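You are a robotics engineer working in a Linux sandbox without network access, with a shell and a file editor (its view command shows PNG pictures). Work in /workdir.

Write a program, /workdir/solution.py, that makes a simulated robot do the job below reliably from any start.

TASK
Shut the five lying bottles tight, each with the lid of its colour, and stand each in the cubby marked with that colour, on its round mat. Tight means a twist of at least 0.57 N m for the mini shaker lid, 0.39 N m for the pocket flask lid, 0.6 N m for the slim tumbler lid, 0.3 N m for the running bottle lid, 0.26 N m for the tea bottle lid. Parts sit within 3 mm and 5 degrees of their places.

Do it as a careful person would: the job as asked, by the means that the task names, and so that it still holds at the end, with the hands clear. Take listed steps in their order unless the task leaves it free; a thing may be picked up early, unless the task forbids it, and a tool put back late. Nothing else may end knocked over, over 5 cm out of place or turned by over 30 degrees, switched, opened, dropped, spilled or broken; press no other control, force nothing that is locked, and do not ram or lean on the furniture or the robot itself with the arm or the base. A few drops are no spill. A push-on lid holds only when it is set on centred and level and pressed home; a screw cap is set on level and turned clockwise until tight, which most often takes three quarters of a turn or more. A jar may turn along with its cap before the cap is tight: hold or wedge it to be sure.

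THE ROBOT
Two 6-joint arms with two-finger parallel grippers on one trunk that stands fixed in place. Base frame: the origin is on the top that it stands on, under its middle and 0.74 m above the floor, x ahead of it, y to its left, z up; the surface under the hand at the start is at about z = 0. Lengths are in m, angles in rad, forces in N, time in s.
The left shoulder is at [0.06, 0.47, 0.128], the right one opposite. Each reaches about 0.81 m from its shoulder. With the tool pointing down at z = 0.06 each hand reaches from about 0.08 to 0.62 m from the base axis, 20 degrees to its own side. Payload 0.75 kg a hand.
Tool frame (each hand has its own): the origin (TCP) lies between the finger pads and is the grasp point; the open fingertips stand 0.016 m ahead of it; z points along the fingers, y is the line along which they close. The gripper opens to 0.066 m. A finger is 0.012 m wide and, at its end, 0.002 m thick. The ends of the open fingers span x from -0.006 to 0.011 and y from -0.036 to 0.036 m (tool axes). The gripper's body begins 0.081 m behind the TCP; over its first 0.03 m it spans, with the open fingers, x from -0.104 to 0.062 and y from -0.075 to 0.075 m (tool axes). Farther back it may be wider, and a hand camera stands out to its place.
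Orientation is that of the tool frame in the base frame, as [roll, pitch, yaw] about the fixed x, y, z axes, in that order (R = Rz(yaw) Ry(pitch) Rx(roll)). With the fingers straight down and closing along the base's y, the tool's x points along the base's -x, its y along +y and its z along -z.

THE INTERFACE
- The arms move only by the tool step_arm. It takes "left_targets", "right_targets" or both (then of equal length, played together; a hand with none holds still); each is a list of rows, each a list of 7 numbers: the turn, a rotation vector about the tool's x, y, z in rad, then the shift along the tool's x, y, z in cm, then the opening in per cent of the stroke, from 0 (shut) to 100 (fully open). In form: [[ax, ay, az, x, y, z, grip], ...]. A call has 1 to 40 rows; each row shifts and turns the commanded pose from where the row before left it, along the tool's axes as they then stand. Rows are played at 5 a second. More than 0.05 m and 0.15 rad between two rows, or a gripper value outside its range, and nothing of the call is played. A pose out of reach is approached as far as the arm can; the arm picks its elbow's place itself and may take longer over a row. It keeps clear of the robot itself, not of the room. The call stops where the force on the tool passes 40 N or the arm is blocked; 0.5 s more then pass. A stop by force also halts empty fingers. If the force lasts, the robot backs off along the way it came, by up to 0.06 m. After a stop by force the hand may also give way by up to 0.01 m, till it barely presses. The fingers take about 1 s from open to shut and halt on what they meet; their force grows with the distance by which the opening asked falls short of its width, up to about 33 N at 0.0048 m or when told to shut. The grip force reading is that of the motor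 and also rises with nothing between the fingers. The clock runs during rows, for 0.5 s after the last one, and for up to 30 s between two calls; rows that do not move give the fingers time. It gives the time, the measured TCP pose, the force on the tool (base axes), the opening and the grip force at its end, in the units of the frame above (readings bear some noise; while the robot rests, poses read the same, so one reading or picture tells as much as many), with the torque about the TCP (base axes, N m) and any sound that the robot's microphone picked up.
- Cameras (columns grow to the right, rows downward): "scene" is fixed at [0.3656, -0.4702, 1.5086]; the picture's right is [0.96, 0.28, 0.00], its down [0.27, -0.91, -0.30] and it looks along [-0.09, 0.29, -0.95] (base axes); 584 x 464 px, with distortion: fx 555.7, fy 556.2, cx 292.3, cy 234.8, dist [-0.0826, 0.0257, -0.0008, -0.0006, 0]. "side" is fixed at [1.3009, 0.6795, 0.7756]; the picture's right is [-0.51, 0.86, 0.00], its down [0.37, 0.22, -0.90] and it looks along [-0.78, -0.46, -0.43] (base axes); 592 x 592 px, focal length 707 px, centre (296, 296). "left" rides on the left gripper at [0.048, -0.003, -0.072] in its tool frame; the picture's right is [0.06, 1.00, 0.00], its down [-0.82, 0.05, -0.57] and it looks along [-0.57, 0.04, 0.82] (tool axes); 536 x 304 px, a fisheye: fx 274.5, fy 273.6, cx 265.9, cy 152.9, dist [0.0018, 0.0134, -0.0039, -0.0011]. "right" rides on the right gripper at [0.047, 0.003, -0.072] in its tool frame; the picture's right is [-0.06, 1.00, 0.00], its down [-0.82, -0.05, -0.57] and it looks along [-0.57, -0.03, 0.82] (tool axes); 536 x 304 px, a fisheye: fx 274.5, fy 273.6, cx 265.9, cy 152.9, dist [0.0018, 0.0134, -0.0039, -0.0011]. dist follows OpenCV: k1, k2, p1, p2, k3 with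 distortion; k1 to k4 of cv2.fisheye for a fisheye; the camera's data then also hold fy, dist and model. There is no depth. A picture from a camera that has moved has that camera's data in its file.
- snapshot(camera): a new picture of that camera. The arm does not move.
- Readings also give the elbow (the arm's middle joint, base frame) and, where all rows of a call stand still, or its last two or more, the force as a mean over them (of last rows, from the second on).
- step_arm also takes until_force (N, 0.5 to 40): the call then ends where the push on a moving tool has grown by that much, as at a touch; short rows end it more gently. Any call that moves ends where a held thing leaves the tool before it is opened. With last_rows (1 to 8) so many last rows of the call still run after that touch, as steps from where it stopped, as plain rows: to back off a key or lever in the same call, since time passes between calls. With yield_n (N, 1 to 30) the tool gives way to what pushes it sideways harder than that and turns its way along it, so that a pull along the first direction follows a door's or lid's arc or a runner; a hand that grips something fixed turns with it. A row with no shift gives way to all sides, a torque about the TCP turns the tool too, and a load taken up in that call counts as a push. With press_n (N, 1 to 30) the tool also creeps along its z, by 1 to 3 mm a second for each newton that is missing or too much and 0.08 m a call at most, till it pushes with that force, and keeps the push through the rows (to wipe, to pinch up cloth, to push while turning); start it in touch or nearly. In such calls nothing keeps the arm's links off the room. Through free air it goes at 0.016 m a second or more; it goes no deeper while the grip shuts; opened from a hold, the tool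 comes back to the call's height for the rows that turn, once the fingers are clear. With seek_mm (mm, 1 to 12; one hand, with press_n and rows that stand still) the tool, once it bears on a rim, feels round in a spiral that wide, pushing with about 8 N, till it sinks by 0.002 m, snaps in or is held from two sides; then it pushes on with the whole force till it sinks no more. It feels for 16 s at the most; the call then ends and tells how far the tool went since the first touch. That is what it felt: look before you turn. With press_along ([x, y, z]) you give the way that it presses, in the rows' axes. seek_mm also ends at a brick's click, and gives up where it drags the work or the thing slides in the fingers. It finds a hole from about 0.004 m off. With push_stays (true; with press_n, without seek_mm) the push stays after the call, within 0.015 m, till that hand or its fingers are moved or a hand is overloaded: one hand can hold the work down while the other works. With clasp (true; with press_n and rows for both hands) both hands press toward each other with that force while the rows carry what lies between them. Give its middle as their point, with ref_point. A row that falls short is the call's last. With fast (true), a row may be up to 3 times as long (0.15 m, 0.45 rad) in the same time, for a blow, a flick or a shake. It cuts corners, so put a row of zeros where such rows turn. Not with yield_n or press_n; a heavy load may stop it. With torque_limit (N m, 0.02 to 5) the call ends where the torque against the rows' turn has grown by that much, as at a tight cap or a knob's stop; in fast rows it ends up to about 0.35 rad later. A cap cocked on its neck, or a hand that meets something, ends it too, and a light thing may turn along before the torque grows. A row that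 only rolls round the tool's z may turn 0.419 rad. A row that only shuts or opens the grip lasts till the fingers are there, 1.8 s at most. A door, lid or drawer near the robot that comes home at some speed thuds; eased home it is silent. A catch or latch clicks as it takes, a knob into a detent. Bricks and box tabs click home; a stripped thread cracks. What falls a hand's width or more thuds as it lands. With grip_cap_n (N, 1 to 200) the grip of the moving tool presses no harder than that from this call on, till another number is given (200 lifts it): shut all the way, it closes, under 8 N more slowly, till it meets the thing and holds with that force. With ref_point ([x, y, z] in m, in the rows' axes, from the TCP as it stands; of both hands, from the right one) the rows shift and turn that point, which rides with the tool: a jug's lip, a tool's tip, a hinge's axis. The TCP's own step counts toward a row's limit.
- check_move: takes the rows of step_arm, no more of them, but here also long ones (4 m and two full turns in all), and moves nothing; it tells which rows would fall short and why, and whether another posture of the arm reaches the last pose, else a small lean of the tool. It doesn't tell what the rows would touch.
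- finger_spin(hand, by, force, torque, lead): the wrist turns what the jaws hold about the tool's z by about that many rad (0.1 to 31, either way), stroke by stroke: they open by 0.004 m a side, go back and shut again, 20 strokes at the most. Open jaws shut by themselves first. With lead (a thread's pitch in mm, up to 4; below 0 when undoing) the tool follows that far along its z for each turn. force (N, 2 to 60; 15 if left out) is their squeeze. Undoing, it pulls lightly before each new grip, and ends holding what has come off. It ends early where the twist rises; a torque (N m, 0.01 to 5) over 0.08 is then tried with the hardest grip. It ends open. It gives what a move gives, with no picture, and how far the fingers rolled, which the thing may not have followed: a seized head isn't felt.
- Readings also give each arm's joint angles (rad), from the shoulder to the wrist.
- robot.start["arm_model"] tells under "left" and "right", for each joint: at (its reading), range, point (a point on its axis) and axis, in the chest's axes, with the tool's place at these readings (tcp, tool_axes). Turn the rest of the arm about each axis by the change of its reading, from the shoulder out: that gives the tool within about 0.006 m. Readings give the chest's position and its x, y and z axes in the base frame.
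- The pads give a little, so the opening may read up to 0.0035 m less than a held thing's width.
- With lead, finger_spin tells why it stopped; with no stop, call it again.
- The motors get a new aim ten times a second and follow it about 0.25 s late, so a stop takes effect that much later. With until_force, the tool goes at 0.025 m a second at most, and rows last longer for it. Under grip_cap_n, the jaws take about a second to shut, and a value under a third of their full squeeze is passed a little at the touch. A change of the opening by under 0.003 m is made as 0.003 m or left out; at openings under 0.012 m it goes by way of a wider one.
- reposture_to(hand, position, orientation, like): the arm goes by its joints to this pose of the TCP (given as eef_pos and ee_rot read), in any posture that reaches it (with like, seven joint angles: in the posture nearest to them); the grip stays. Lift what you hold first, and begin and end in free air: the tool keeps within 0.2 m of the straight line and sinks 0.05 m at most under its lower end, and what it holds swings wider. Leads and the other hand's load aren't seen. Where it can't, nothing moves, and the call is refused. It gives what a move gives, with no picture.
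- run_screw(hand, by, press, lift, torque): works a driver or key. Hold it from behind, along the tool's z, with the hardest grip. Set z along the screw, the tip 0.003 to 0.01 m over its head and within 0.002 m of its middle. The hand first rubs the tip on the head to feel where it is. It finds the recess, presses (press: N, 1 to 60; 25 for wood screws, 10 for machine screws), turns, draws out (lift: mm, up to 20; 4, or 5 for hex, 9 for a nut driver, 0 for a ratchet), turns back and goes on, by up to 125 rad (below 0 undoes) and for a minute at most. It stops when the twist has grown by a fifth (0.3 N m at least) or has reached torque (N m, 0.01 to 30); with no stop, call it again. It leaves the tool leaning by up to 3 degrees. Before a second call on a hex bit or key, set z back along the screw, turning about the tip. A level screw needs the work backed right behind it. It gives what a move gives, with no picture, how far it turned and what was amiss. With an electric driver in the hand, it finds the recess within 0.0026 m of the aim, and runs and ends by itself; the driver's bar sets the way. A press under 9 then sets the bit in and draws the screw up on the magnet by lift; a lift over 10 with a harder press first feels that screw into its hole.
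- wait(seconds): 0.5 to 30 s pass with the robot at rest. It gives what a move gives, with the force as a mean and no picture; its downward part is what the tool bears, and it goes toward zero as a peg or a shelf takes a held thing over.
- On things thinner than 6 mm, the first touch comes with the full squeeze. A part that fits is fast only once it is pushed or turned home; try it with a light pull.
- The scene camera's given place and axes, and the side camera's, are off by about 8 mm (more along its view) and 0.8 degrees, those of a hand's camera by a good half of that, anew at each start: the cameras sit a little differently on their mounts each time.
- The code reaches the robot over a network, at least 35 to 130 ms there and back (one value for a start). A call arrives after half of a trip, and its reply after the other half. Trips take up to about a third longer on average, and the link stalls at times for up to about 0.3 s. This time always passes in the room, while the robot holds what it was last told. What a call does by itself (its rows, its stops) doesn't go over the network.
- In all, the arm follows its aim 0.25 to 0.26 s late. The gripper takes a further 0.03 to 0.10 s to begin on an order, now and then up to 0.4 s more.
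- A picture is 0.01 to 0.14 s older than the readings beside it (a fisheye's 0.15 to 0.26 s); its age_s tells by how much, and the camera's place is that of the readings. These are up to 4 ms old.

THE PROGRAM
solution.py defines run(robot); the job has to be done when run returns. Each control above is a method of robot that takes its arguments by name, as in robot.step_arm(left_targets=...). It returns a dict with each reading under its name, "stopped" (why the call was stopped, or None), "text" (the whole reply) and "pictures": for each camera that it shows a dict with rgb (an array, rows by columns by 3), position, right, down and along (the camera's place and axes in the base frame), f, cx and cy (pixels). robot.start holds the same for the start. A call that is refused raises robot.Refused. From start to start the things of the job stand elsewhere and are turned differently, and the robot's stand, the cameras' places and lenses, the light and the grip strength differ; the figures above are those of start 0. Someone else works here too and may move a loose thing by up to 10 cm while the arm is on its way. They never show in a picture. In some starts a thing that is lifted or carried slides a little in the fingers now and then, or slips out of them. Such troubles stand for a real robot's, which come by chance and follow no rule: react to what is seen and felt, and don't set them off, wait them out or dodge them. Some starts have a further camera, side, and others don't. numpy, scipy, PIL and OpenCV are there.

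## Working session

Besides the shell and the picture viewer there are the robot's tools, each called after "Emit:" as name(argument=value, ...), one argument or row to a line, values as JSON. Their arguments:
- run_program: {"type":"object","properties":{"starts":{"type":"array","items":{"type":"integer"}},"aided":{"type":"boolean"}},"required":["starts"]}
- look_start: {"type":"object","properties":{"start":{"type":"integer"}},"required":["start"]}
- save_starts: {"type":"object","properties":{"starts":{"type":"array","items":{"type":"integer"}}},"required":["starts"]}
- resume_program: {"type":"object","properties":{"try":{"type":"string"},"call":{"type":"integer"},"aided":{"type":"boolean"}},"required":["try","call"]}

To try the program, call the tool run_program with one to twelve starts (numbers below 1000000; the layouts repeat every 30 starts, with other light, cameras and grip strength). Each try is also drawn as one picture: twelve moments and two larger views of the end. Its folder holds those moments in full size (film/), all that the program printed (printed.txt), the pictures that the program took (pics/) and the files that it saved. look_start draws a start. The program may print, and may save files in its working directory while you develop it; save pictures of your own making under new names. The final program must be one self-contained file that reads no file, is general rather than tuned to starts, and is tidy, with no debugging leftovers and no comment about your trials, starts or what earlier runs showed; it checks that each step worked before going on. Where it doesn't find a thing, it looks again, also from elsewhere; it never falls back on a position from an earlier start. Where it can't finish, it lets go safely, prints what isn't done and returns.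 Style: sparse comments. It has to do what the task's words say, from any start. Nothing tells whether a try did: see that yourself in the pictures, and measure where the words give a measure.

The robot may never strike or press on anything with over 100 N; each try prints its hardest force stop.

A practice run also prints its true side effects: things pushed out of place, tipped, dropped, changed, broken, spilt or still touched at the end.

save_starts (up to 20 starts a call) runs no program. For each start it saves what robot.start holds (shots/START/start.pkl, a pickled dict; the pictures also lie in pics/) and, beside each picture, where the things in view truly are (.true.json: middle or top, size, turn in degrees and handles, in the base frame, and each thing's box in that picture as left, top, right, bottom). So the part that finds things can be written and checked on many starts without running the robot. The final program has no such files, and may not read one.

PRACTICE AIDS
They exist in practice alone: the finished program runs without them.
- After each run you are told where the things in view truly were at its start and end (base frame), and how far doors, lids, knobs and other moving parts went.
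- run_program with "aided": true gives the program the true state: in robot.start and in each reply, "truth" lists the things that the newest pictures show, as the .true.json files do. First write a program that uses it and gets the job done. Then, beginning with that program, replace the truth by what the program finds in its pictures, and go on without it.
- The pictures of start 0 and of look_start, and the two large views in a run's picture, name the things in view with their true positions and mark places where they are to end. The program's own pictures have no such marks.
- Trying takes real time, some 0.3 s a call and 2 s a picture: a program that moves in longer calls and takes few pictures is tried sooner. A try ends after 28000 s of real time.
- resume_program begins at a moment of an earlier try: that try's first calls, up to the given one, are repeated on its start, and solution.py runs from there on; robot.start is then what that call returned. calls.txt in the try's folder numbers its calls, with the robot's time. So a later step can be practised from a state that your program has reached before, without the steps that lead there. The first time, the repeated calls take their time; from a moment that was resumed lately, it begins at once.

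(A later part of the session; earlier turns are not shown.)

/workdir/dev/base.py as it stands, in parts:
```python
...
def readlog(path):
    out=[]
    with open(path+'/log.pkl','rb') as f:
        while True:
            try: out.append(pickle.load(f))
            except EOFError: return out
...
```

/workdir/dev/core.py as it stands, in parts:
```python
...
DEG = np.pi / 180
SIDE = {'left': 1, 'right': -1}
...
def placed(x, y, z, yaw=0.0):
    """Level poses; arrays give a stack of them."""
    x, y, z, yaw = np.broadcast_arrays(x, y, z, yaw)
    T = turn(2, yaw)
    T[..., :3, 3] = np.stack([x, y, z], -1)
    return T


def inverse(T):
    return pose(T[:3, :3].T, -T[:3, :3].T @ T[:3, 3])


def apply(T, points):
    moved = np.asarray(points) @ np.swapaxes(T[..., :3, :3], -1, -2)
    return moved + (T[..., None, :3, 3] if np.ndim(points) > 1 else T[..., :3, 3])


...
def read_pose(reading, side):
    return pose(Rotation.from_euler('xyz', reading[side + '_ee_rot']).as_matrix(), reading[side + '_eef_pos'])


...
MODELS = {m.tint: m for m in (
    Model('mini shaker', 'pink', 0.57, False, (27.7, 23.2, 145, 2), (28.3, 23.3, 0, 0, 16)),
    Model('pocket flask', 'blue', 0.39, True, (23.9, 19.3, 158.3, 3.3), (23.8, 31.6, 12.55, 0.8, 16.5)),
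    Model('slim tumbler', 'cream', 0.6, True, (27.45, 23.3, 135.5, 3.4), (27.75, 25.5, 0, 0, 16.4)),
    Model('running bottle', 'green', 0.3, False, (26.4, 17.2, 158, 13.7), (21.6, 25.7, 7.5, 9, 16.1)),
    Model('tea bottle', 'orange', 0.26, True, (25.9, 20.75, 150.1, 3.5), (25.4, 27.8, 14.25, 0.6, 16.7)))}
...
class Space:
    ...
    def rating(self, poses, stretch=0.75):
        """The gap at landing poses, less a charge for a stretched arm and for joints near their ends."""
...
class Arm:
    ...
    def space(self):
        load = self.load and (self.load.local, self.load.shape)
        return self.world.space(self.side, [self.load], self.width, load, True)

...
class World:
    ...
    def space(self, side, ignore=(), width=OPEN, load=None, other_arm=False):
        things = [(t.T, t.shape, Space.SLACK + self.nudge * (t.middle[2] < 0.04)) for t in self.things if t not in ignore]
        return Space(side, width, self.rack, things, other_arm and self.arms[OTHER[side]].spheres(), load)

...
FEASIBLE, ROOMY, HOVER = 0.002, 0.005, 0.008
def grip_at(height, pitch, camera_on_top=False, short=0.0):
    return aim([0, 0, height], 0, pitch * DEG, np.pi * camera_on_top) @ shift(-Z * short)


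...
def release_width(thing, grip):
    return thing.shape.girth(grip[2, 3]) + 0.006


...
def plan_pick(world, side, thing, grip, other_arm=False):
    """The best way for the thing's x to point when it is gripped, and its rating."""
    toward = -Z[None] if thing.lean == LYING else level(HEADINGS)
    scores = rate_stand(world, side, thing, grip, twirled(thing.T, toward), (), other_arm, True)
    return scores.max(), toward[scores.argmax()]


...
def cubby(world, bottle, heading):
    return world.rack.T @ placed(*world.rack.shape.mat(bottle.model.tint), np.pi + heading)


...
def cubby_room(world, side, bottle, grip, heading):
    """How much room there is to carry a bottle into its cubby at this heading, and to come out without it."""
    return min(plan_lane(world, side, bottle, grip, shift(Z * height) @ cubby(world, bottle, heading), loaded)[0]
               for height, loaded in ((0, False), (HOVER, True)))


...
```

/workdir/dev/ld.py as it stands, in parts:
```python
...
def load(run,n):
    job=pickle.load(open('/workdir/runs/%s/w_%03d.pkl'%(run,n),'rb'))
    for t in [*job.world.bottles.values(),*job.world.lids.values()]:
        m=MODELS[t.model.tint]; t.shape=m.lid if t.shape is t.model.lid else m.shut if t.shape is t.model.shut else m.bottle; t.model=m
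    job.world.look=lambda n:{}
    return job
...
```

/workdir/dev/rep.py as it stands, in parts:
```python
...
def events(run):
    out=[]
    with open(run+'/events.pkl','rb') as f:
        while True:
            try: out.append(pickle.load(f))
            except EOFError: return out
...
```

```bash
cd /workdir/dev; cat slip.py | head -40; cat dist.py | head -30; grep -h "Setback" ../runs/02[1289]*/debug.txt /dev/null | cut -d' ' -f2- | cut -c1-110 | sort | uniq -c | sort -rn | head -40
```

```text
from rep import *
for name in sys.argv[1].split(','):
    run='/workdir/runs/'+name; L={n:res for n,k,kw,res in readlog(run)}; held={}
    def flush(side):
        if side in held:
            nm,n0,rows=held.pop(side)
            if len(rows)>1:
                a=np.array(rows); d=a[:,1:]-a[0,1:]
                if np.abs(d[:,:3]).max()>2.9 or np.abs(d[:,3]).max()>2.5:
                    keep=[k for k in range(1,len(a)) if np.abs(d[k]-d[k-1]).max()>1.9]
                    print(name,side[0],nm,n0,' '.join('%d:(%.0f,%.0f,%.0f|%.0f)'%(a[k,0],*d[k]) for k in keep[:6]))
    for e in events(run):
        if e[0]=='attach': flush(e[2]); held[e[2]]=(MODELS[e[3][0]].name+' lid'*e[3][1],e[1],[])
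        elif e[0]=='release': flush(e[2])
        elif e[0]=='call':
            side=e[2]; r=L[e[1]]
            if side in held:
                if r[side+'_gripper_force']<15 or 'lid' in held[side][0] and r[side+'_eef_pos'][2]<.185 and len(held[side][2])>3 and abs(r[side+'_eef_pos'][1])<.1: flush(side); continue
                t={t['name']:t for t in r.get('truth',[])}.get(held[side][0])
                if t:
                    T=read_pose(r,side); held[side][2].append([e[1],*(apply(inverse(T),np.array(t['centre']))*1000),0])
"""disturbances by the truth: untouched things that move, held things that slide"""
from core import *
from base import readlog
import sys,glob
np.set_printoptions(precision=0,suppress=True)
for run in sorted(glob.glob('/workdir/runs/%s*'%sys.argv[1])):
    last={}; near={}; held={}; out=[]
    for n,k,kw,res in readlog(run):
        if 'left_eef_pos' in res:
            r=res
            for name,c in last.items():
                for h in SIDE:
                    if np.linalg.norm(np.array(r[h+'_eef_pos'])-c)<.1 and r[h+'_gripper_force']>8: near[name]=True
            for h in SIDE:
                if r[h+'_gripper_force']<8: held={k:v for k,v in held.items() if k[0]!=h}
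        for t in res.get('truth',[]):
            c=np.array(t['centre']); name=t['name']
            if name in last and np.linalg.norm(c-last[name])>.004 and not near.get(name): out.append('%d MOVED %s %s'%(n,name,(c-last[name])*1000))
            last[name]=c; near[name]=False
            for h in SIDE:
                p=apply(inverse(read_pose(r,h)),c)
                if r[h+'_gripper_force']>8 and np.linalg.norm(p)<.1 and abs(p[1])<.02:
                    near[name]=True
                    if (h,name) in held and np.linalg.norm(p-held[h,name])>.008: out.append('%d slide %s %s'%(n,name,(p-held[h,name])*1000))
                    held[h,name]=p
    print(run[14:],'; '.join(out))
      7 Setback: nothing more is in sight and within reach
      3 Setback: the running bottle is not where it should be
      3 Setback: the right arm was stopped: stopped in row 4 (right hand): the force on the tool passed its limit at 4
      3 Setback: the right arm cannot go straight there
      3 Setback: the pocket flask is not where it should be
      2 Setback: the way to the green cubby is not free
      2 Setback: the slim tumbler is not where it should be
      2 Setback: the right hand is held back
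      2 Setback: the right arm was stopped: stopped in row 4 (right hand): the arm was blocked (upper arm on something
      1 Setback: the right arm was stopped: stopped in row 6 (right hand): the force on the tool passed its limit at 4
      1 Setback: the right arm was stopped: stopped in row 3 (right hand): the force on the tool passed its limit at 4
      1 Setback: the right arm was stopped: stopped in row 3 (right hand): the arm was blocked (upper arm on something
      1 Setback: the right arm was stopped: stopped in row 3 (right hand): the arm was blocked (hand on something outs
      1 Setback: the mini shaker is not where it should be
      1 Setback: the left hand did not get hold of the slim tumbler
      1 Setback: the left arm was stopped: stopped in row 6 (left hand): the force on the tool passed its limit at 43 
      1 Setback: the left arm was stopped: stopped in row 4 (left hand): the force on the tool passed its limit at 40 
      1 Setback: no clear way for the right arm
```

```bash
cd /workdir/dev; for r in 018 021 022 028 029; do OMP_NUM_THREADS=1 python3 dist.py $r 2>&1 | awk 'NF>1' | cut -c1-330; done
```

```text
018_start1 49 slide mini shaker [13. 19. 14.]; 71 slide mini shaker lid [ 9. -0. -2.]; 72 slide mini shaker [ 2. -2. -9.]; 72 slide mini shaker lid [ 9. -1.  3.]; 73 slide mini shaker [ 9. -2. -0.]; 79 slide mini shaker [ 4.  9. -2.]; 85 slide mini shaker [ 3.  9. -2.]; 89 slide mini shaker [ 1.  9. -2.]; 141 slide slim tumbler 
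018_start2 48 slide pocket flask [-12.  13. -13.]; 67 slide pocket flask lid [12.  0.  1.]; 68 slide pocket flask lid [ 2. -9. -1.]; 74 slide pocket flask [18. -1. -2.]; 74 slide pocket flask lid [14. -7. -0.]; 78 slide pocket flask [18. -2. -3.]; 78 slide pocket flask lid [14. -6.  0.]; 83 slide pocket flask [17. -0. -2.]; 83 s
018_start4 62 slide pocket flask lid [ 11.  -1. -40.]; 70 slide pocket flask lid [9. 2. 2.]; 72 slide pocket flask [-2. -9. -1.]; 74 slide pocket flask [ -9.   1. -18.]; 74 slide pocket flask lid [ 6. -1. 44.]; 81 MOVED slim tumbler [  3. -30.   0.]; 81 MOVED tea bottle [ 0. -6.  0.]; 81 MOVED slim tumbler lid [2. 7. 0.]; 81 MOV
018_start6 30 slide mini shaker lid [-8.  5.  2.]; 56 slide mini shaker lid [ 13. -22. -33.]; 58 slide mini shaker [-2.  2. -8.]; 58 slide mini shaker lid [ 8.  2. -2.]; 67 slide mini shaker [ 1.  1. -9.]; 67 slide mini shaker lid [10. -0.  2.]; 68 slide mini shaker [  3.   1. -10.]; 68 slide mini shaker lid [ 8. -0.  3.]; 69 sl
021_start10 50 slide pocket flask [ 5. -7.  5.]; 60 slide pocket flask lid [ 12.   2. -39.]; 72 slide pocket flask lid [13.  1.  1.]; 77 slide pocket flask lid [ 8. -2. -1.]; 82 slide pocket flask [ 9.  3. -2.]; 91 slide pocket flask [ 9.  2. -2.]; 91 slide pocket flask lid [ 8. -2.  0.]; 175 slide mini shaker lid [ 11.  -7. -41
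021_start3 59 slide running bottle lid [ 11.   1. -41.]; 62 slide running bottle lid [13. -0.  3.]; 72 slide running bottle lid [10. -0.  2.]; 164 slide slim tumbler [-3. -2. 22.]; 192 slide pocket flask lid [  2.  -4. -44.]; 205 slide pocket flask lid [16.  2.  3.]; 316 slide tea bottle lid [  7.  -2. -41.]; 318 slide tea bottl
021_start5 47 slide pocket flask [-1. 11. -3.]; 61 slide pocket flask lid [ 14.  -1. -42.]; 66 slide pocket flask lid [14. -0.  3.]; 71 slide pocket flask [-11.   8.  -2.]; 76 slide pocket flask [-11.   9.  -2.]; 80 slide pocket flask [-10.   7.  -2.]; 161 slide running bottle [-1.  9. -4.]; 174 slide running bottle lid [  9.  -
021_start7 48 slide pocket flask [ -8.  18. -10.]; 62 slide pocket flask lid [  8.   8. -40.]; 64 slide pocket flask lid [ 8. -0.  2.]; 67 slide pocket flask lid [12. -1.  2.]; 71 slide pocket flask [ -3. -14.  -3.]; 71 slide pocket flask lid [-10.  -1.  -1.]; 75 slide pocket flask [ -4. -15.  -1.]; 75 slide pocket flask lid [-1
021_start8 31 slide slim tumbler lid [ 0. -2. 23.]; 47 slide tea bottle [-9. -5. -2.]; 59 slide tea bottle lid [  6.   1. -42.]; 61 slide tea bottle lid [10.  0.  0.]; 66 slide tea bottle lid [12. -2.  2.]; 73 slide tea bottle [-18.  -9.  -3.]; 73 slide tea bottle lid [-11.  -8.   0.]; 82 slide tea bottle [-17.  -9.  -2.]; 82 sl
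021_start9 45 slide mini shaker [ -3. -16. -11.]; 62 slide mini shaker lid [ 17.  -1. -40.]; 64 slide mini shaker [-0. -3. -9.]; 64 slide mini shaker lid [10.  0.  4.]; 71 slide mini shaker [-6. 13. -2.]; 71 slide mini shaker lid [-11.   3.   0.]; 78 slide mini shaker [-6. 13. -2.]; 78 slide mini shaker lid [-10.   3.  -0.]; 83 
022_start11 35 slide slim tumbler [-0.  0. 23.]; 35 slide running bottle lid [-0. -0. 23.]; 37 slide pocket flask lid [ 9. -4.  2.]; 53 slide pocket flask [-8. -4.  3.]; 64 slide pocket flask lid [-7. -4. -2.]; 76 slide pocket flask lid [15. -1.  1.]; 81 slide pocket flask [-22.  -1.  -2.]; 81 slide pocket flask lid [-19.   7.  
022_start12 28 slide slim tumbler [-4. -1. 22.]; 28 slide running bottle lid [-4. -0. 20.]; 30 slide pocket flask lid [11.  1. -1.]; 45 slide pocket flask [-9. 11. -8.]; 67 slide pocket flask lid [ 9. -0.  1.]; 74 slide pocket flask [ 26. -16.  -3.]; 74 slide pocket flask lid [ 14. -13.   0.]; 79 slide pocket flask [ 28. -17.  -
022_start14 46 slide pocket flask [ 4. -6.  3.]; 59 slide pocket flask lid [ 13.  11. -36.]; 64 slide pocket flask lid [14. -0.  2.]; 158 slide tea bottle [-8. -4. -3.]; 172 slide tea bottle lid [ 13.  -0. -38.]; 185 slide tea bottle lid [12.  0.  0.]; 203 slide tea bottle [-9.  3. -2.]; 278 slide slim tumbler [-9. -5. -0.]; 287
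022_start15 48 slide pocket flask [-10.  20. -10.]; 70 slide pocket flask lid [14. -1.  4.]; 76 slide pocket flask [-24.   3.  -2.]; 76 slide pocket flask lid [-19.   7.  -1.]; 84 slide pocket flask [-24.   4.  -2.]; 84 slide pocket flask lid [-18.   7.  -0.]; 88 slide pocket flask [-25.  -0.  -2.]; 88 slide pocket flask lid [-1
022_start16 64 slide pocket flask lid [ 16.   1. -39.]; 68 slide pocket flask lid [15. -0.  2.]; 75 slide pocket flask [-8. 13. -3.]; 79 slide pocket flask [-8. 13. -2.]; 85 slide pocket flask [-8. 13. -2.]; 128 slide pocket flask lid [ 1. 10. -4.]; 159 slide mini shaker lid [ 7. -5.  1.]; 173 slide mini shaker [ 9. 16. 11.]; 18
022_start18 60 slide pocket flask lid [ 16.   2. -41.]; 66 slide pocket flask lid [11. -1.  2.]; 178 slide tea bottle lid [  8.  -3. -43.]; 183 slide tea bottle lid [15. -0.  3.]; 313 slide slim tumbler lid [  4.  -1. -41.]; 320 slide slim tumbler [ -1.  -0. -13.]; 320 slide slim tumbler lid [13. -0.  3.]; 505 slide running bott
022_start19 57 slide tea bottle lid [ 11.   9. -41.]; 62 slide tea bottle lid [14.  0.  1.]; 69 slide tea bottle [-17.  -4.  -2.]; 69 slide tea bottle lid [-16.  -9.   0.]; 76 slide tea bottle [-18.  -3.  -3.]; 76 slide tea bottle lid [-16.  -8.   0.]; 81 slide tea bottle [-18.  -5.  -2.]; 81 slide tea bottle lid [-15. -10.  -1.
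022_start21 48 slide mini shaker [-2. -7. -5.]; 60 slide mini shaker lid [ 17.  -1. -38.]; 73 slide mini shaker lid [ 8. -2.  2.]; 78 slide mini shaker [ 8. 23. -2.]; 78 slide mini shaker lid [-4. 11. -0.]; 82 slide mini shaker [ 7. 23. -2.]; 82 slide mini shaker lid [-4. 12. -0.]; 88 slide mini shaker [ 4. 23. -2.]; 88 slide mi
022_start22 45 slide mini shaker [0. 7. 5.]; 74 slide mini shaker [ 6.  7. -3.]; 78 slide mini shaker [ 5.  7. -3.]; 82 slide mini shaker [ 4.  8. -1.]; 161 slide running bottle [  8. -11.   4.]; 175 slide running bottle lid [  4.  -3. -41.]; 180 slide running bottle lid [16.  2.  0.]; 184 slide running bottle [-8.  7. -3.]; 188
022_start23 41 slide pocket flask [  7. -18.   7.]; 55 slide pocket flask lid [8. 0. 3.]; 62 slide pocket flask lid [ 8. -2.  3.]; 68 MOVED pocket flask lid [ 4. -4. -1.]; 122 slide pocket flask lid [14. 10.  0.]; 127 slide pocket flask [23. 14. -2.]; 127 slide pocket flask lid [14. 11. -0.]; 133 slide pocket flask [21. 16. -2.]
022_start24 50 slide pocket flask [-10.   9.  -5.]; 67 slide pocket flask lid [14. -2.  2.]; 161 slide tea bottle [8. 5. 2.]; 175 slide tea bottle lid [ 10.  -7. -41.]; 187 slide tea bottle [ 1.  0. -9.]; 187 slide tea bottle lid [ 9. -1.  2.]; 197 slide tea bottle [ 12. -10.  -2.]; 197 slide tea bottle lid [13. -1.  1.]; 204 sl
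022_start38 27 slide slim tumbler lid [ 0. -3. 21.]; 45 slide tea bottle [-8. -4. -3.]; 55 slide tea bottle lid [ 12.   3. -39.]; 66 slide tea bottle lid [14.  0.  2.]; 72 slide tea bottle [-17.  -9.  -2.]; 72 slide tea bottle lid [-11.  -9.  -1.]; 77 slide tea bottle [-17.  -9.  -3.]; 77 slide tea bottle lid [-10.  -9.  -1.]; 8
028_start10022 45 slide pocket flask [-12.  13. -13.]; 63 slide pocket flask lid [12.  0.  4.]; 72 slide pocket flask [18. -1. -3.]; 72 slide pocket flask lid [14. -7. -0.]; 79 slide pocket flask [18. -2. -2.]; 79 slide pocket flask lid [13. -7.  0.]; 85 slide pocket flask [17. -2. -3.]; 85 slide pocket flask lid [14. -6. -1.]; 
028_start1015 48 slide mini shaker [-15. -13. -11.]; 67 slide mini shaker [ -1.   1. -13.]; 67 slide mini shaker lid [13.  0.  3.]; 74 slide mini shaker [-12.  -4.  -2.]; 74 slide mini shaker lid [-9. -5.  0.]; 81 slide mini shaker [-12.  -4.  -3.]; 81 slide mini shaker lid [-8. -5. -1.]; 87 slide mini shaker [-10.  -7.  -2.]; 8
028_start1017 42 slide pocket flask [-0.  7. -5.]; 54 slide pocket flask lid [ 10.   5. -37.]; 60 slide pocket flask lid [15.  1.  2.]; 164 slide tea bottle lid [ 14.  -3. -36.]; 175 slide tea bottle [-1.  3. -8.]; 175 slide tea bottle lid [ 8. -0. -1.]; 284 slide slim tumbler lid [ 12.  -5. -36.]; 296 slide slim tumbler [  0.  
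028_start1019 47 slide tea bottle [-11. -12. -10.]; 73 slide tea bottle lid [13.  2.  3.]; 78 slide tea bottle [-9.  2. -2.]; 82 slide tea bottle [-8.  2. -2.]; 119 slide tea bottle [-2. -9.  0.]; 119 slide tea bottle lid [ -3. -11.  -1.]; 167 slide pocket flask lid [ 9. -0.  3.]; 197 slide pocket flask lid [ 15.   8. -38.]; 200
028_start2021 27 slide running bottle lid [ 1.  1. 21.]; 29 slide pocket flask lid [ 8. -6.  1.]; 41 slide pocket flask [-6. -4.  4.]; 56 slide pocket flask lid [ 8. -1.  3.]; 66 slide pocket flask lid [11. -0.  2.]; 72 slide pocket flask [-23.  -1.  -3.]; 72 slide pocket flask lid [-19.   7.   0.]; 76 slide pocket flask [-22.  
028_start3015 48 slide pocket flask [-10.  21. -10.]; 67 slide pocket flask lid [12. -0.  3.]; 74 slide pocket flask [-26.   5.  -1.]; 74 slide pocket flask lid [-19.   8.  -0.]; 78 slide pocket flask [-25.   3.  -2.]; 78 slide pocket flask lid [-19.   8.   0.]; 82 slide pocket flask [-24.   0.  -2.]; 82 slide pocket flask lid [
028_start4014 48 slide pocket flask [-9.  9. -6.]; 74 slide pocket flask lid [14. -2.  3.]; 161 slide tea bottle [7. 4. 3.]; 173 slide tea bottle lid [ 10.  -8. -38.]; 185 slide tea bottle lid [11.  0.  1.]; 193 slide tea bottle [12. -9. -2.]; 193 slide tea bottle lid [14. -0. -0.]; 198 slide tea bottle [13. -9. -2.]; 198 slide 
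028_start5023 29 slide pocket flask lid [ 0. -1. 23.]; 45 slide running bottle [-11.  12.  -8.]; 69 slide running bottle lid [14.  0.  4.]; 160 slide pocket flask [-11.   9.  -8.]; 175 slide pocket flask lid [10.  0.  0.]; 181 slide pocket flask lid [12. -1.  3.]; 299 slide tea bottle lid [  9.   2. -37.]; 306 slide tea bottle [
028_start6017 50 slide mini shaker [ -7. -13. -10.]; 75 slide mini shaker [ -0.   1. -12.]; 75 slide mini shaker lid [12.  1.  3.]; 79 slide mini shaker [-18.   3.  -2.]; 79 slide mini shaker lid [-15.  -4.  -1.]; 84 slide mini shaker [-19.   3.  -1.]; 84 slide mini shaker lid [-15.  -4.  -0.]; 88 slide mini shaker [-19.  -0.  -
028_start7010 66 slide pocket flask [-4. 10. -2.]; 70 slide pocket flask [-6. 10. -3.]; 74 slide pocket flask [-7.  8. -2.]; 147 slide slim tumbler [ 9. 11.  1.]; 168 slide slim tumbler [  2.   1. -13.]; 168 slide slim tumbler lid [13. -0.  1.]; 174 slide slim tumbler [ 8. 22. -2.]; 174 slide slim tumbler lid [-2.  9.  0.]; 179 
028_start8006 27 slide slim tumbler lid [ 1. -3. 21.]; 59 slide tea bottle lid [  7.   9. -40.]; 68 slide tea bottle lid [13. -0.  2.]; 74 slide tea bottle [-21.  -7.  -2.]; 74 slide tea bottle lid [-13.  -9.  -1.]; 80 slide tea bottle [-19.  -9.  -2.]; 80 slide tea bottle lid [-13.  -9.   0.]; 85 slide tea bottle [-18. -11.  -1
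028_start9028 32 slide slim tumbler lid [ 2. -3. 20.]; 59 slide tea bottle lid [  9.   1. -40.]; 72 slide tea bottle lid [15.  0.  3.]; 183 slide slim tumbler lid [ 11.  -1. -42.]; 196 slide slim tumbler [  1.   4. -11.]; 196 slide slim tumbler lid [11. -1. -0.]; 406 slide pocket flask lid [  7.  -8. -41.]; 415 slide pocket flas
029_start11005 31 slide slim tumbler lid [-2.  1. 24.]; 45 slide mini shaker [-14. -12. -12.]; 70 slide mini shaker [ -0.  -3. -10.]; 70 slide mini shaker lid [9. 0. 4.]; 77 slide mini shaker [-12.  -4.  -2.]; 77 slide mini shaker lid [-8. -4.  0.]; 84 slide mini shaker [-14.  -4.  -2.]; 84 slide mini shaker lid [-8. -5. -1.]; 8
029_start12027 51 slide pocket flask [-1.  7. -6.]; 68 slide pocket flask lid [ 11.   4. -40.]; 193 slide slim tumbler lid [ 14.  -9. -38.]; 204 slide slim tumbler [ -2.   0. -12.]; 204 slide slim tumbler lid [12.  1.  1.]; 219 slide slim tumbler [-8. -2. -2.]; 228 slide slim tumbler [-7. -4. -3.]; 368 slide tea bottle lid [  8.
029_start13019 61 slide pocket flask lid [ 16.   5. -37.]; 71 slide pocket flask lid [10. -0.  3.]; 80 slide pocket flask [ -8. -10.  -2.]; 80 slide pocket flask lid [-12.  -0.  -0.]; 84 slide pocket flask [ -8. -11.  -2.]; 84 slide pocket flask lid [-13.   0.   1.]; 88 slide pocket flask [ -6. -11.  -3.]; 88 slide pocket flask 
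029_start14023 32 slide pocket flask lid [-1. -0. 24.]; 49 slide running bottle [-6. 12. -2.]; 71 slide running bottle lid [ 9. -1.  2.]; 73 slide running bottle [ 1. -1. -9.]; 194 slide tea bottle lid [  8.  -2. -41.]; 196 slide tea bottle lid [9. 0. 1.]; 201 slide tea bottle [ -1.  -1. -11.]; 201 slide tea bottle lid [15. -1. 
029_start15020 52 slide slim tumbler [10. 10.  3.]; 69 slide slim tumbler lid [  9. -10. -38.]; 82 slide slim tumbler [  3.   0. -10.]; 82 slide slim tumbler lid [ 9. -1.  1.]; 87 slide slim tumbler [ 8. 23. -1.]; 87 slide slim tumbler lid [-3.  8.  0.]; 91 slide slim tumbler [10. 22. -2.]; 91 slide slim tumbler lid [-3.  8. -0.
029_start16022 69 slide slim tumbler lid [ 10.   1. -44.]; 71 slide slim tumbler [ 1.  1. -9.]; 71 slide slim tumbler lid [10. -0.  0.]; 79 slide slim tumbler [ -2.   0. -12.]; 79 slide slim tumbler lid [12. -1.  3.]; 85 slide slim tumbler [ -4. -12.  -1.]; 91 slide slim tumbler [ -5. -12.  -1.]; 95 slide slim tumbler [ -3. -12.
029_start17013 68 slide running bottle lid [  9.   4. -42.]; 70 slide running bottle lid [13. -2.  2.]; 75 slide running bottle lid [14. -0.  3.]; 240 slide tea bottle lid [  7.   3. -41.]; 252 slide tea bottle lid [13. -1.  2.]; 257 slide tea bottle [19.  1. -2.]; 257 slide tea bottle lid [14.  5.  0.]; 262 slide tea bottle [19
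029_start18005 53 slide running bottle [-0.  9. -4.]; 69 slide running bottle lid [ 12.  -0. -36.]; 82 slide running bottle lid [17.  1.  4.]; 87 slide running bottle [-8.  8. -3.]; 91 slide running bottle [-8.  8. -2.]; 95 slide running bottle [-10.   6.  -2.]; 153 slide mini shaker lid [ 6. -8. -0.]; 168 slide mini shaker [6. 
029_start19009 63 slide tea bottle lid [ 10.   9. -37.]; 82 slide tea bottle [-18.  -3.  -2.]; 82 slide tea bottle lid [-16.  -9.   1.]; 90 slide tea bottle [-16.  -5.  -2.]; 90 slide tea bottle lid [-16.  -9.  -0.]; 95 slide tea bottle [-16.  -5.  -1.]; 95 slide tea bottle lid [-14. -11.   0.]; 173 slide pocket flask [ 7. -3.  
029_start20001 47 slide mini shaker [-1. -7. -4.]; 63 slide mini shaker lid [ 15.  -4. -40.]; 74 slide mini shaker lid [13. -1.  2.]; 81 slide mini shaker [ 7. 23. -1.]; 81 slide mini shaker lid [-3. 12.  1.]; 89 slide mini shaker [ 7. 23. -2.]; 89 slide mini shaker lid [-3. 12.  0.]; 96 slide mini shaker [ 3. 24. -2.]; 96 slide
029_start21010 40 slide pocket flask [ 4. -7.  5.]; 54 slide pocket flask lid [  9.  11. -38.]; 61 slide pocket flask lid [14.  1.  1.]; 147 slide running bottle [ 4. -7.  4.]; 162 slide running bottle lid [  5.   2. -38.]; 173 slide running bottle lid [13. -0.  2.]; 179 slide running bottle [ 8.  1. -2.]; 179 slide running bott
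029_start22016 32 slide slim tumbler lid [ 0. -2. 23.]; 66 slide tea bottle lid [  8.  11. -39.]; 79 slide tea bottle lid [14. -2.  2.]; 84 slide tea bottle [-20.  -8.  -3.]; 84 slide tea bottle lid [-12.  -8.  -1.]; 88 slide tea bottle [-20.  -8.  -2.]; 88 slide tea bottle lid [-12.  -8.  -0.]; 92 slide tea bottle [-19. -10.  -
```

```bash
cd /workdir/dev; R=$(ls ../runs | grep -E '^02[289]_' | tr '\n' ',' | sed 's/,$//'); cat > sl2.py <<'E'
from rep import *
for name in sys.argv[1].split(','):
    run='/workdir/runs/'+name; L={n:res for n,k,kw,res in readlog(run)}; held={}
    for e in events(run):
        if e[0]=='attach': held[e[2]]=[MODELS[e[3][0]].name+' lid'*e[3][1],e[1],None]
        elif e[0]=='release': held.pop(e[2],0)
        elif e[0]=='centre' and e[2] not in SIDE: held={k:v for k,v in held.items() if 'lid' not in v[0]}
        elif e[0]=='call' and e[2] in held:
            side=e[2]; r=L[e[1]]; h=held[side]; t={t['name']:t for t in r.get('truth',[])}.get(h[0])
            if t:
                p=apply(inverse(read_pose(r,side)),np.array(t['centre']))*1000; z=t['centre'][2]
                if h[2] is not None and np.linalg.norm(p-h[2])>(16 if e[1]-h[1]<9 and 'lid' not in h[0] and h[3]<.06 else 9): print(name,e[1],side,h[0],'since',h[1],(p-h[2]).round(),'z %.3f>%.3f'%(h[3],z))
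                h[2:]=p,z
E
OMP_NUM_THREADS=1 python3 sl2.py $R 2>&1 | awk '{print}' | cut -c1-120 | head -60
```

```text
022_start11 37 right pocket flask lid since 34 [ 9. -4.  2.] z 0.039>0.175
022_start11 127 right pocket flask since 120 [ 12.  -4. -49.] z 0.130>0.130
022_start11 134 right pocket flask since 120 [-4.  2. 11.] z 0.131>0.146
022_start11 144 right pocket flask since 120 [-16.   2.  14.] z 0.098>0.079
022_start11 212 left mini shaker lid since 209 [ 8. 10.  3.] z 0.037>0.181
022_start11 432 right running bottle since 429 [-2. -7. -7.] z 0.099>0.114
022_start11 564 left tea bottle lid since 536 [-9.  2. -2.] z 0.178>0.177
022_start12 30 right pocket flask lid since 27 [11.  1. -1.] z 0.037>0.177
022_start12 45 left pocket flask since 42 [-9. 11. -8.] z 0.046>0.106
022_start12 160 right mini shaker since 156 [  1. -10.  -1.] z 0.132>0.102
022_start12 403 right slim tumbler since 400 [ -7. -15.  -5.] z 0.048>0.094
022_start12 512 right running bottle lid since 509 [ 8. -3.  5.] z 0.040>0.035
022_start12 550 left running bottle since 547 [ -9.  11. -11.] z 0.049>0.105
022_start15 48 left pocket flask since 45 [-10.  20. -10.] z 0.047>0.103
022_start15 499 left slim tumbler since 496 [-8.  5.  9.] z 0.086>0.102
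022_start16 159 left mini shaker lid since 156 [ 7. -5.  1.] z 0.035>0.183
022_start16 173 right mini shaker since 170 [ 9. 16. 11.] z 0.052>0.099
022_start16 297 right tea bottle since 294 [ 9. 15.  8.] z 0.049>0.099
022_start16 430 right slim tumbler since 427 [ 9. 15.  8.] z 0.048>0.093
022_start19 475 left mini shaker lid since 472 [ 1. -9.  2.] z 0.038>0.180
022_start19 559 left mini shaker since 556 [-1. -7.  7.] z 0.093>0.108
022_start21 115 left mini shaker since 112 [ 6.  2. -6.] z 0.094>0.109
022_start21 351 left slim tumbler since 348 [12.  4. -9.] z 0.086>0.101
022_start21 446 left pocket flask since 443 [ 18. -21.  13.] z 0.047>0.106
022_start21 579 left running bottle since 576 [ 14. -23.  15.] z 0.050>0.101
022_start23 41 left pocket flask since 38 [  7. -18.   7.] z 0.044>0.103
022_start23 305 left slim tumbler lid since 302 [-10.   4.   1.] z 0.034>0.181
022_start23 492 left running bottle since 489 [  6. -14.   6.] z 0.048>0.104
022_start23 650 left mini shaker lid since 647 [-11.  -8.  -5.] z 0.037>0.040
022_start24 244 left tea bottle since 241 [-4.  9. -4.] z 0.096>0.110
028_start10022 45 left pocket flask since 42 [-12.  13. -13.] z 0.046>0.107
028_start10022 647 left running bottle since 644 [-11.  14. -13.] z 0.050>0.103
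028_start1015 48 right mini shaker since 45 [-14. -13. -12.] z 0.051>0.105
028_start1015 171 right slim tumbler since 168 [-14. -15.  -8.] z 0.049>0.098
028_start1015 287 right tea bottle since 284 [-14. -14. -10.] z 0.047>0.103
028_start1019 47 right tea bottle since 44 [-12. -11. -11.] z 0.048>0.102
028_start1019 119 right tea bottle since 116 [-2. -9.  0.] z 0.093>0.110
028_start1019 167 right pocket flask lid since 164 [ 9. -0.  3.] z 0.038>0.174
028_start1019 331 right slim tumbler since 328 [-13. -12. -10.] z 0.050>0.095
028_start1019 486 right mini shaker since 483 [-11. -16. -13.] z 0.051>0.100
028_start1019 688 right running bottle since 682 [-13.   3.   9.] z 0.091>0.092
028_start1019 698 right running bottle since 682 [ -9. -47.  66.] z 0.084>0.028
028_start2021 29 right pocket flask lid since 26 [ 8. -6.  1.] z 0.037>0.177
028_start2021 144 right pocket flask since 132 [-4.  1. 11.] z 0.159>0.102
028_start2021 304 right pocket flask since 301 [ 4. -5. -9.] z 0.103>0.110
028_start2021 586 right running bottle lid since 583 [-5.  6.  5.] z 0.040>0.035
028_start3015 48 left pocket flask since 45 [-10.  21. -10.] z 0.048>0.104
028_start3015 240 left slim tumbler since 237 [-5.  7.  8.] z 0.087>0.100
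028_start3015 591 right running bottle lid since 588 [  5. -11.   1.] z 0.040>0.045
028_start3015 628 left running bottle since 625 [ -9.  19. -11.] z 0.049>0.105
028_start4014 232 left tea bottle since 229 [-5.  9. -2.] z 0.096>0.113
028_start4014 444 left mini shaker lid since 423 [-10.  -3.  -1.] z 0.191>0.066
028_start4014 522 left running bottle since 519 [-9. 13. -6.] z 0.051>0.102
028_start4014 679 left mini shaker lid since 646 [ 1. -7. 21.] z 0.036>0.015
028_start5023 45 left running bottle since 42 [-11.  12.  -8.] z 0.051>0.105
028_start5023 160 left pocket flask since 157 [-11.   9.  -8.] z 0.046>0.103
028_start6017 50 right mini shaker since 47 [ -7. -13. -10.] z 0.051>0.103
028_start6017 190 right tea bottle since 187 [ -8. -11. -11.] z 0.047>0.102
028_start7010 43 left pocket flask since 40 [ 21. -39.  10.] z 0.045>0.104
028_start7010 207 left slim tumbler since 204 [13.  2. -8.] z 0.088>0.099
```

```bash
cd /workdir/dev; cat > a4.py <<'E'
from ld import *
import re,glob
def best(w,b,depth):
    out=[]; H=np.arange(-12,13,1)*DEG; places=placed(0,0,np.array([[0],[HOVER]]))@cubby(w,b,H)
    for side in SIDE:
        for pitch in np.arange(10,32,2.5):
            grip=grip_at(b.model.seat+b.model.skirt-depth,pitch,True,.006)
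            sp=w.space(side,[b],release_width(b,grip),(inverse(grip),b.shape)); s=sp.rating(places@grip).min(0)-.002*np.abs(H)
            if s.max()>-.006:
                pick=plan_pick(w,side,b,grip)[0]
                out+=[(min(s[k]+ROOMY,pick),side,grip,H[k],pitch,pick) for k in np.argsort(-s)[:2]]
    r=(-1,)
    for s,side,grip,h,pitch,pick in sorted(out,key=lambda o:-o[0])[:8]:
        if s>r[0]:
            s=min(s,cubby_room(w,side,b,grip,h)+ROOMY)
            if s>r[0]: r=(s,side[0],pitch,h/DEG,pick*1000)
    return '%5.1f %s p%4.1f h%3.0f pk%3.0f'%(r[0]*1000,*r[1:]) if len(r)>1 else '      -            '
for run in sys.argv[1].split(','):
    for n,t in re.findall(r'(\d+) STEP shelve (..)S',open('/workdir/runs/%s/debug.txt'%run).read()):
        w=load(run,int(n)-1).world; b=[b for k,b in w.bottles.items() if k[:2]==t][0]
        top=b.model.seat+b.model.skirt; sh=b.shape.profile[:,1][b.shape.profile[:,0]==b.model.bottle.radius].max()
        print(run[9:],t,'| lid',best(w,b,.013),'| body %2.0f'%((top-sh+.008)*1000),best(w,b,top-sh+.008),'| 55',best(w,b,.055),flush=True)
E
(OMP_NUM_THREADS=1 python3 a4.py 030_start30000,030_start31021,030_start36006 > /tmp/o1 &  OMP_NUM_THREADS=1 python3 a4.py 030_start33003,030_start38018,030_start41039 > /tmp/o2; wait); sort -k2,2 -s /tmp/o1 /tmp/o2
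```

```text
30000 bl | lid   2.5 r p12.5 h-11 pk 20 | body 47  11.1 r p25.0 h  0 pk 17 | 55   8.9 r p27.5 h  0 pk 15
31021 bl | lid   0.2 r p12.5 h-12 pk 21 | body 47  11.1 r p17.5 h  0 pk 16 | 55  11.1 r p20.0 h  0 pk 15
36006 bl | lid   6.0 r p10.0 h -6 pk 22 | body 47  11.6 r p10.0 h  0 pk 21 | 55  11.6 r p10.0 h  0 pk 20
33003 bl | lid   0.0 r p12.5 h-12 pk 21 | body 47  11.1 r p17.5 h  0 pk 20 | 55  11.1 r p20.0 h  0 pk 20
41039 bl | lid  -3.0 r p17.5 h -8 pk 21 | body 47  10.5 r p20.0 h  1 pk 21 | 55  10.3 r p25.0 h  1 pk 21
30000 cr | lid   7.2 l p20.0 h  0 pk 22 | body 41   7.8 l p12.5 h  0 pk 17 | 55   7.6 l p15.0 h  0 pk  9
31021 cr | lid   7.2 l p22.5 h  0 pk 22 | body 41   7.8 l p12.5 h  0 pk 17 | 55   7.6 l p15.0 h  0 pk  9
36006 cr | lid   6.3 l p27.5 h  0 pk 23 | body 41   7.5 l p22.5 h  0 pk 21 | 55   7.5 l p27.5 h  0 pk 21
33003 cr | lid   7.2 l p17.5 h  0 pk 22 | body 41   7.8 l p10.0 h  0 pk 11 | 55   7.6 l p15.0 h  0 pk  9
41039 cr | lid   7.2 l p25.0 h  0 pk 22 | body 41   7.6 l p12.5 h  0 pk 17 | 55   7.6 l p15.0 h  0 pk  9
30000 gr | lid   8.9 r p12.5 h -6 pk 22 | body 52   8.6 r p17.5 h  0 pk 21 | 55   8.6 r p22.5 h  0 pk 22
31021 gr | lid   8.9 r p12.5 h -6 pk 22 | body 52   8.6 r p15.0 h  0 pk 21 | 55   8.6 r p15.0 h  0 pk 21
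36006 gr | lid  12.4 r p10.0 h  0 pk 22 | body 52   9.2 r p10.0 h  0 pk 20 | 55   9.2 r p10.0 h  0 pk 20
33003 gr | lid   8.9 r p12.5 h -6 pk 21 | body 52   8.6 r p15.0 h  0 pk 20 | 55   8.6 r p15.0 h  0 pk 18
41039 gr | lid   9.1 r p12.5 h -5 pk 22 | body 52   8.6 r p15.0 h  0 pk 21 | 55   8.6 r p15.0 h  0 pk 21
41039 gr | lid   9.1 r p12.5 h -5 pk 21 | body 52   8.6 r p15.0 h  0 pk 21 | 55   8.6 r p15.0 h  0 pk 21
30000 or | lid   5.9 l p20.0 h  5 pk 21 | body 43   7.4 l p27.5 h  2 pk 21 | 55   7.2 l p30.0 h  1 pk 21
31021 or | lid   5.5 r p22.5 h -5 pk 22 | body 43   5.3 r p27.5 h -5 pk 21 | 55   5.4 r p30.0 h -4 pk 21
36006 or | lid   3.7 l p17.5 h  0 pk 23 | body 43   2.9 l p20.0 h  1 pk 21 | 55   2.9 l p27.5 h  1 pk 22
33003 or | lid   5.7 l p22.5 h  5 pk 22 | body 43   5.3 l p27.5 h  5 pk 22 | 55   5.4 l p30.0 h  4 pk 22
38018 or | lid   4.5 l p22.5 h  7 pk 22 | body 43   4.8 r p30.0 h -5 pk 21 | 55   4.1 r p30.0 h -5 pk 21
38018 or | lid   4.4 r p22.5 h -7 pk 17 | body 43   4.8 r p30.0 h -5 pk 10 | 55   4.0 l p30.0 h  5 pk 21
38018 or | lid   4.1 l p22.5 h  7 pk 21 | body 43   4.4 l p30.0 h  5 pk 21 | 55   4.0 l p30.0 h  5 pk 21
41039 or | lid   5.5 r p22.5 h -5 pk 22 | body 43   5.3 r p27.5 h -5 pk 21 | 55   5.4 r p30.0 h -4 pk 21
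30000 pi | lid   6.7 l p22.5 h  0 pk 22 | body 38   7.3 l p15.0 h  0 pk 20 | 55   7.3 l p25.0 h  0 pk 20
31021 pi | lid   6.7 l p27.5 h  0 pk 22 | body 38   7.3 l p27.5 h  0 pk 21 | 55   7.3 l p20.0 h  0 pk 20
36006 pi | lid   7.4 l p10.0 h  0 pk 21 | body 38   7.5 l p12.5 h  0 pk 20 | 55   7.3 l p20.0 h  0 pk 20
36006 pi | lid   7.4 l p10.0 h  0 pk 21 | body 38   7.5 l p12.5 h  0 pk 20 | 55   7.3 l p30.0 h  0 pk 22
33003 pi | lid   6.7 l p27.5 h  0 pk 22 | body 38   7.3 l p15.0 h  0 pk 21 | 55   7.5 l p12.5 h  0 pk 11
41039 pi | lid   6.7 l p22.5 h  0 pk 22 | body 38   7.3 l p17.5 h  0 pk 21 | 55   7.3 l p15.0 h  0 pk 17
```

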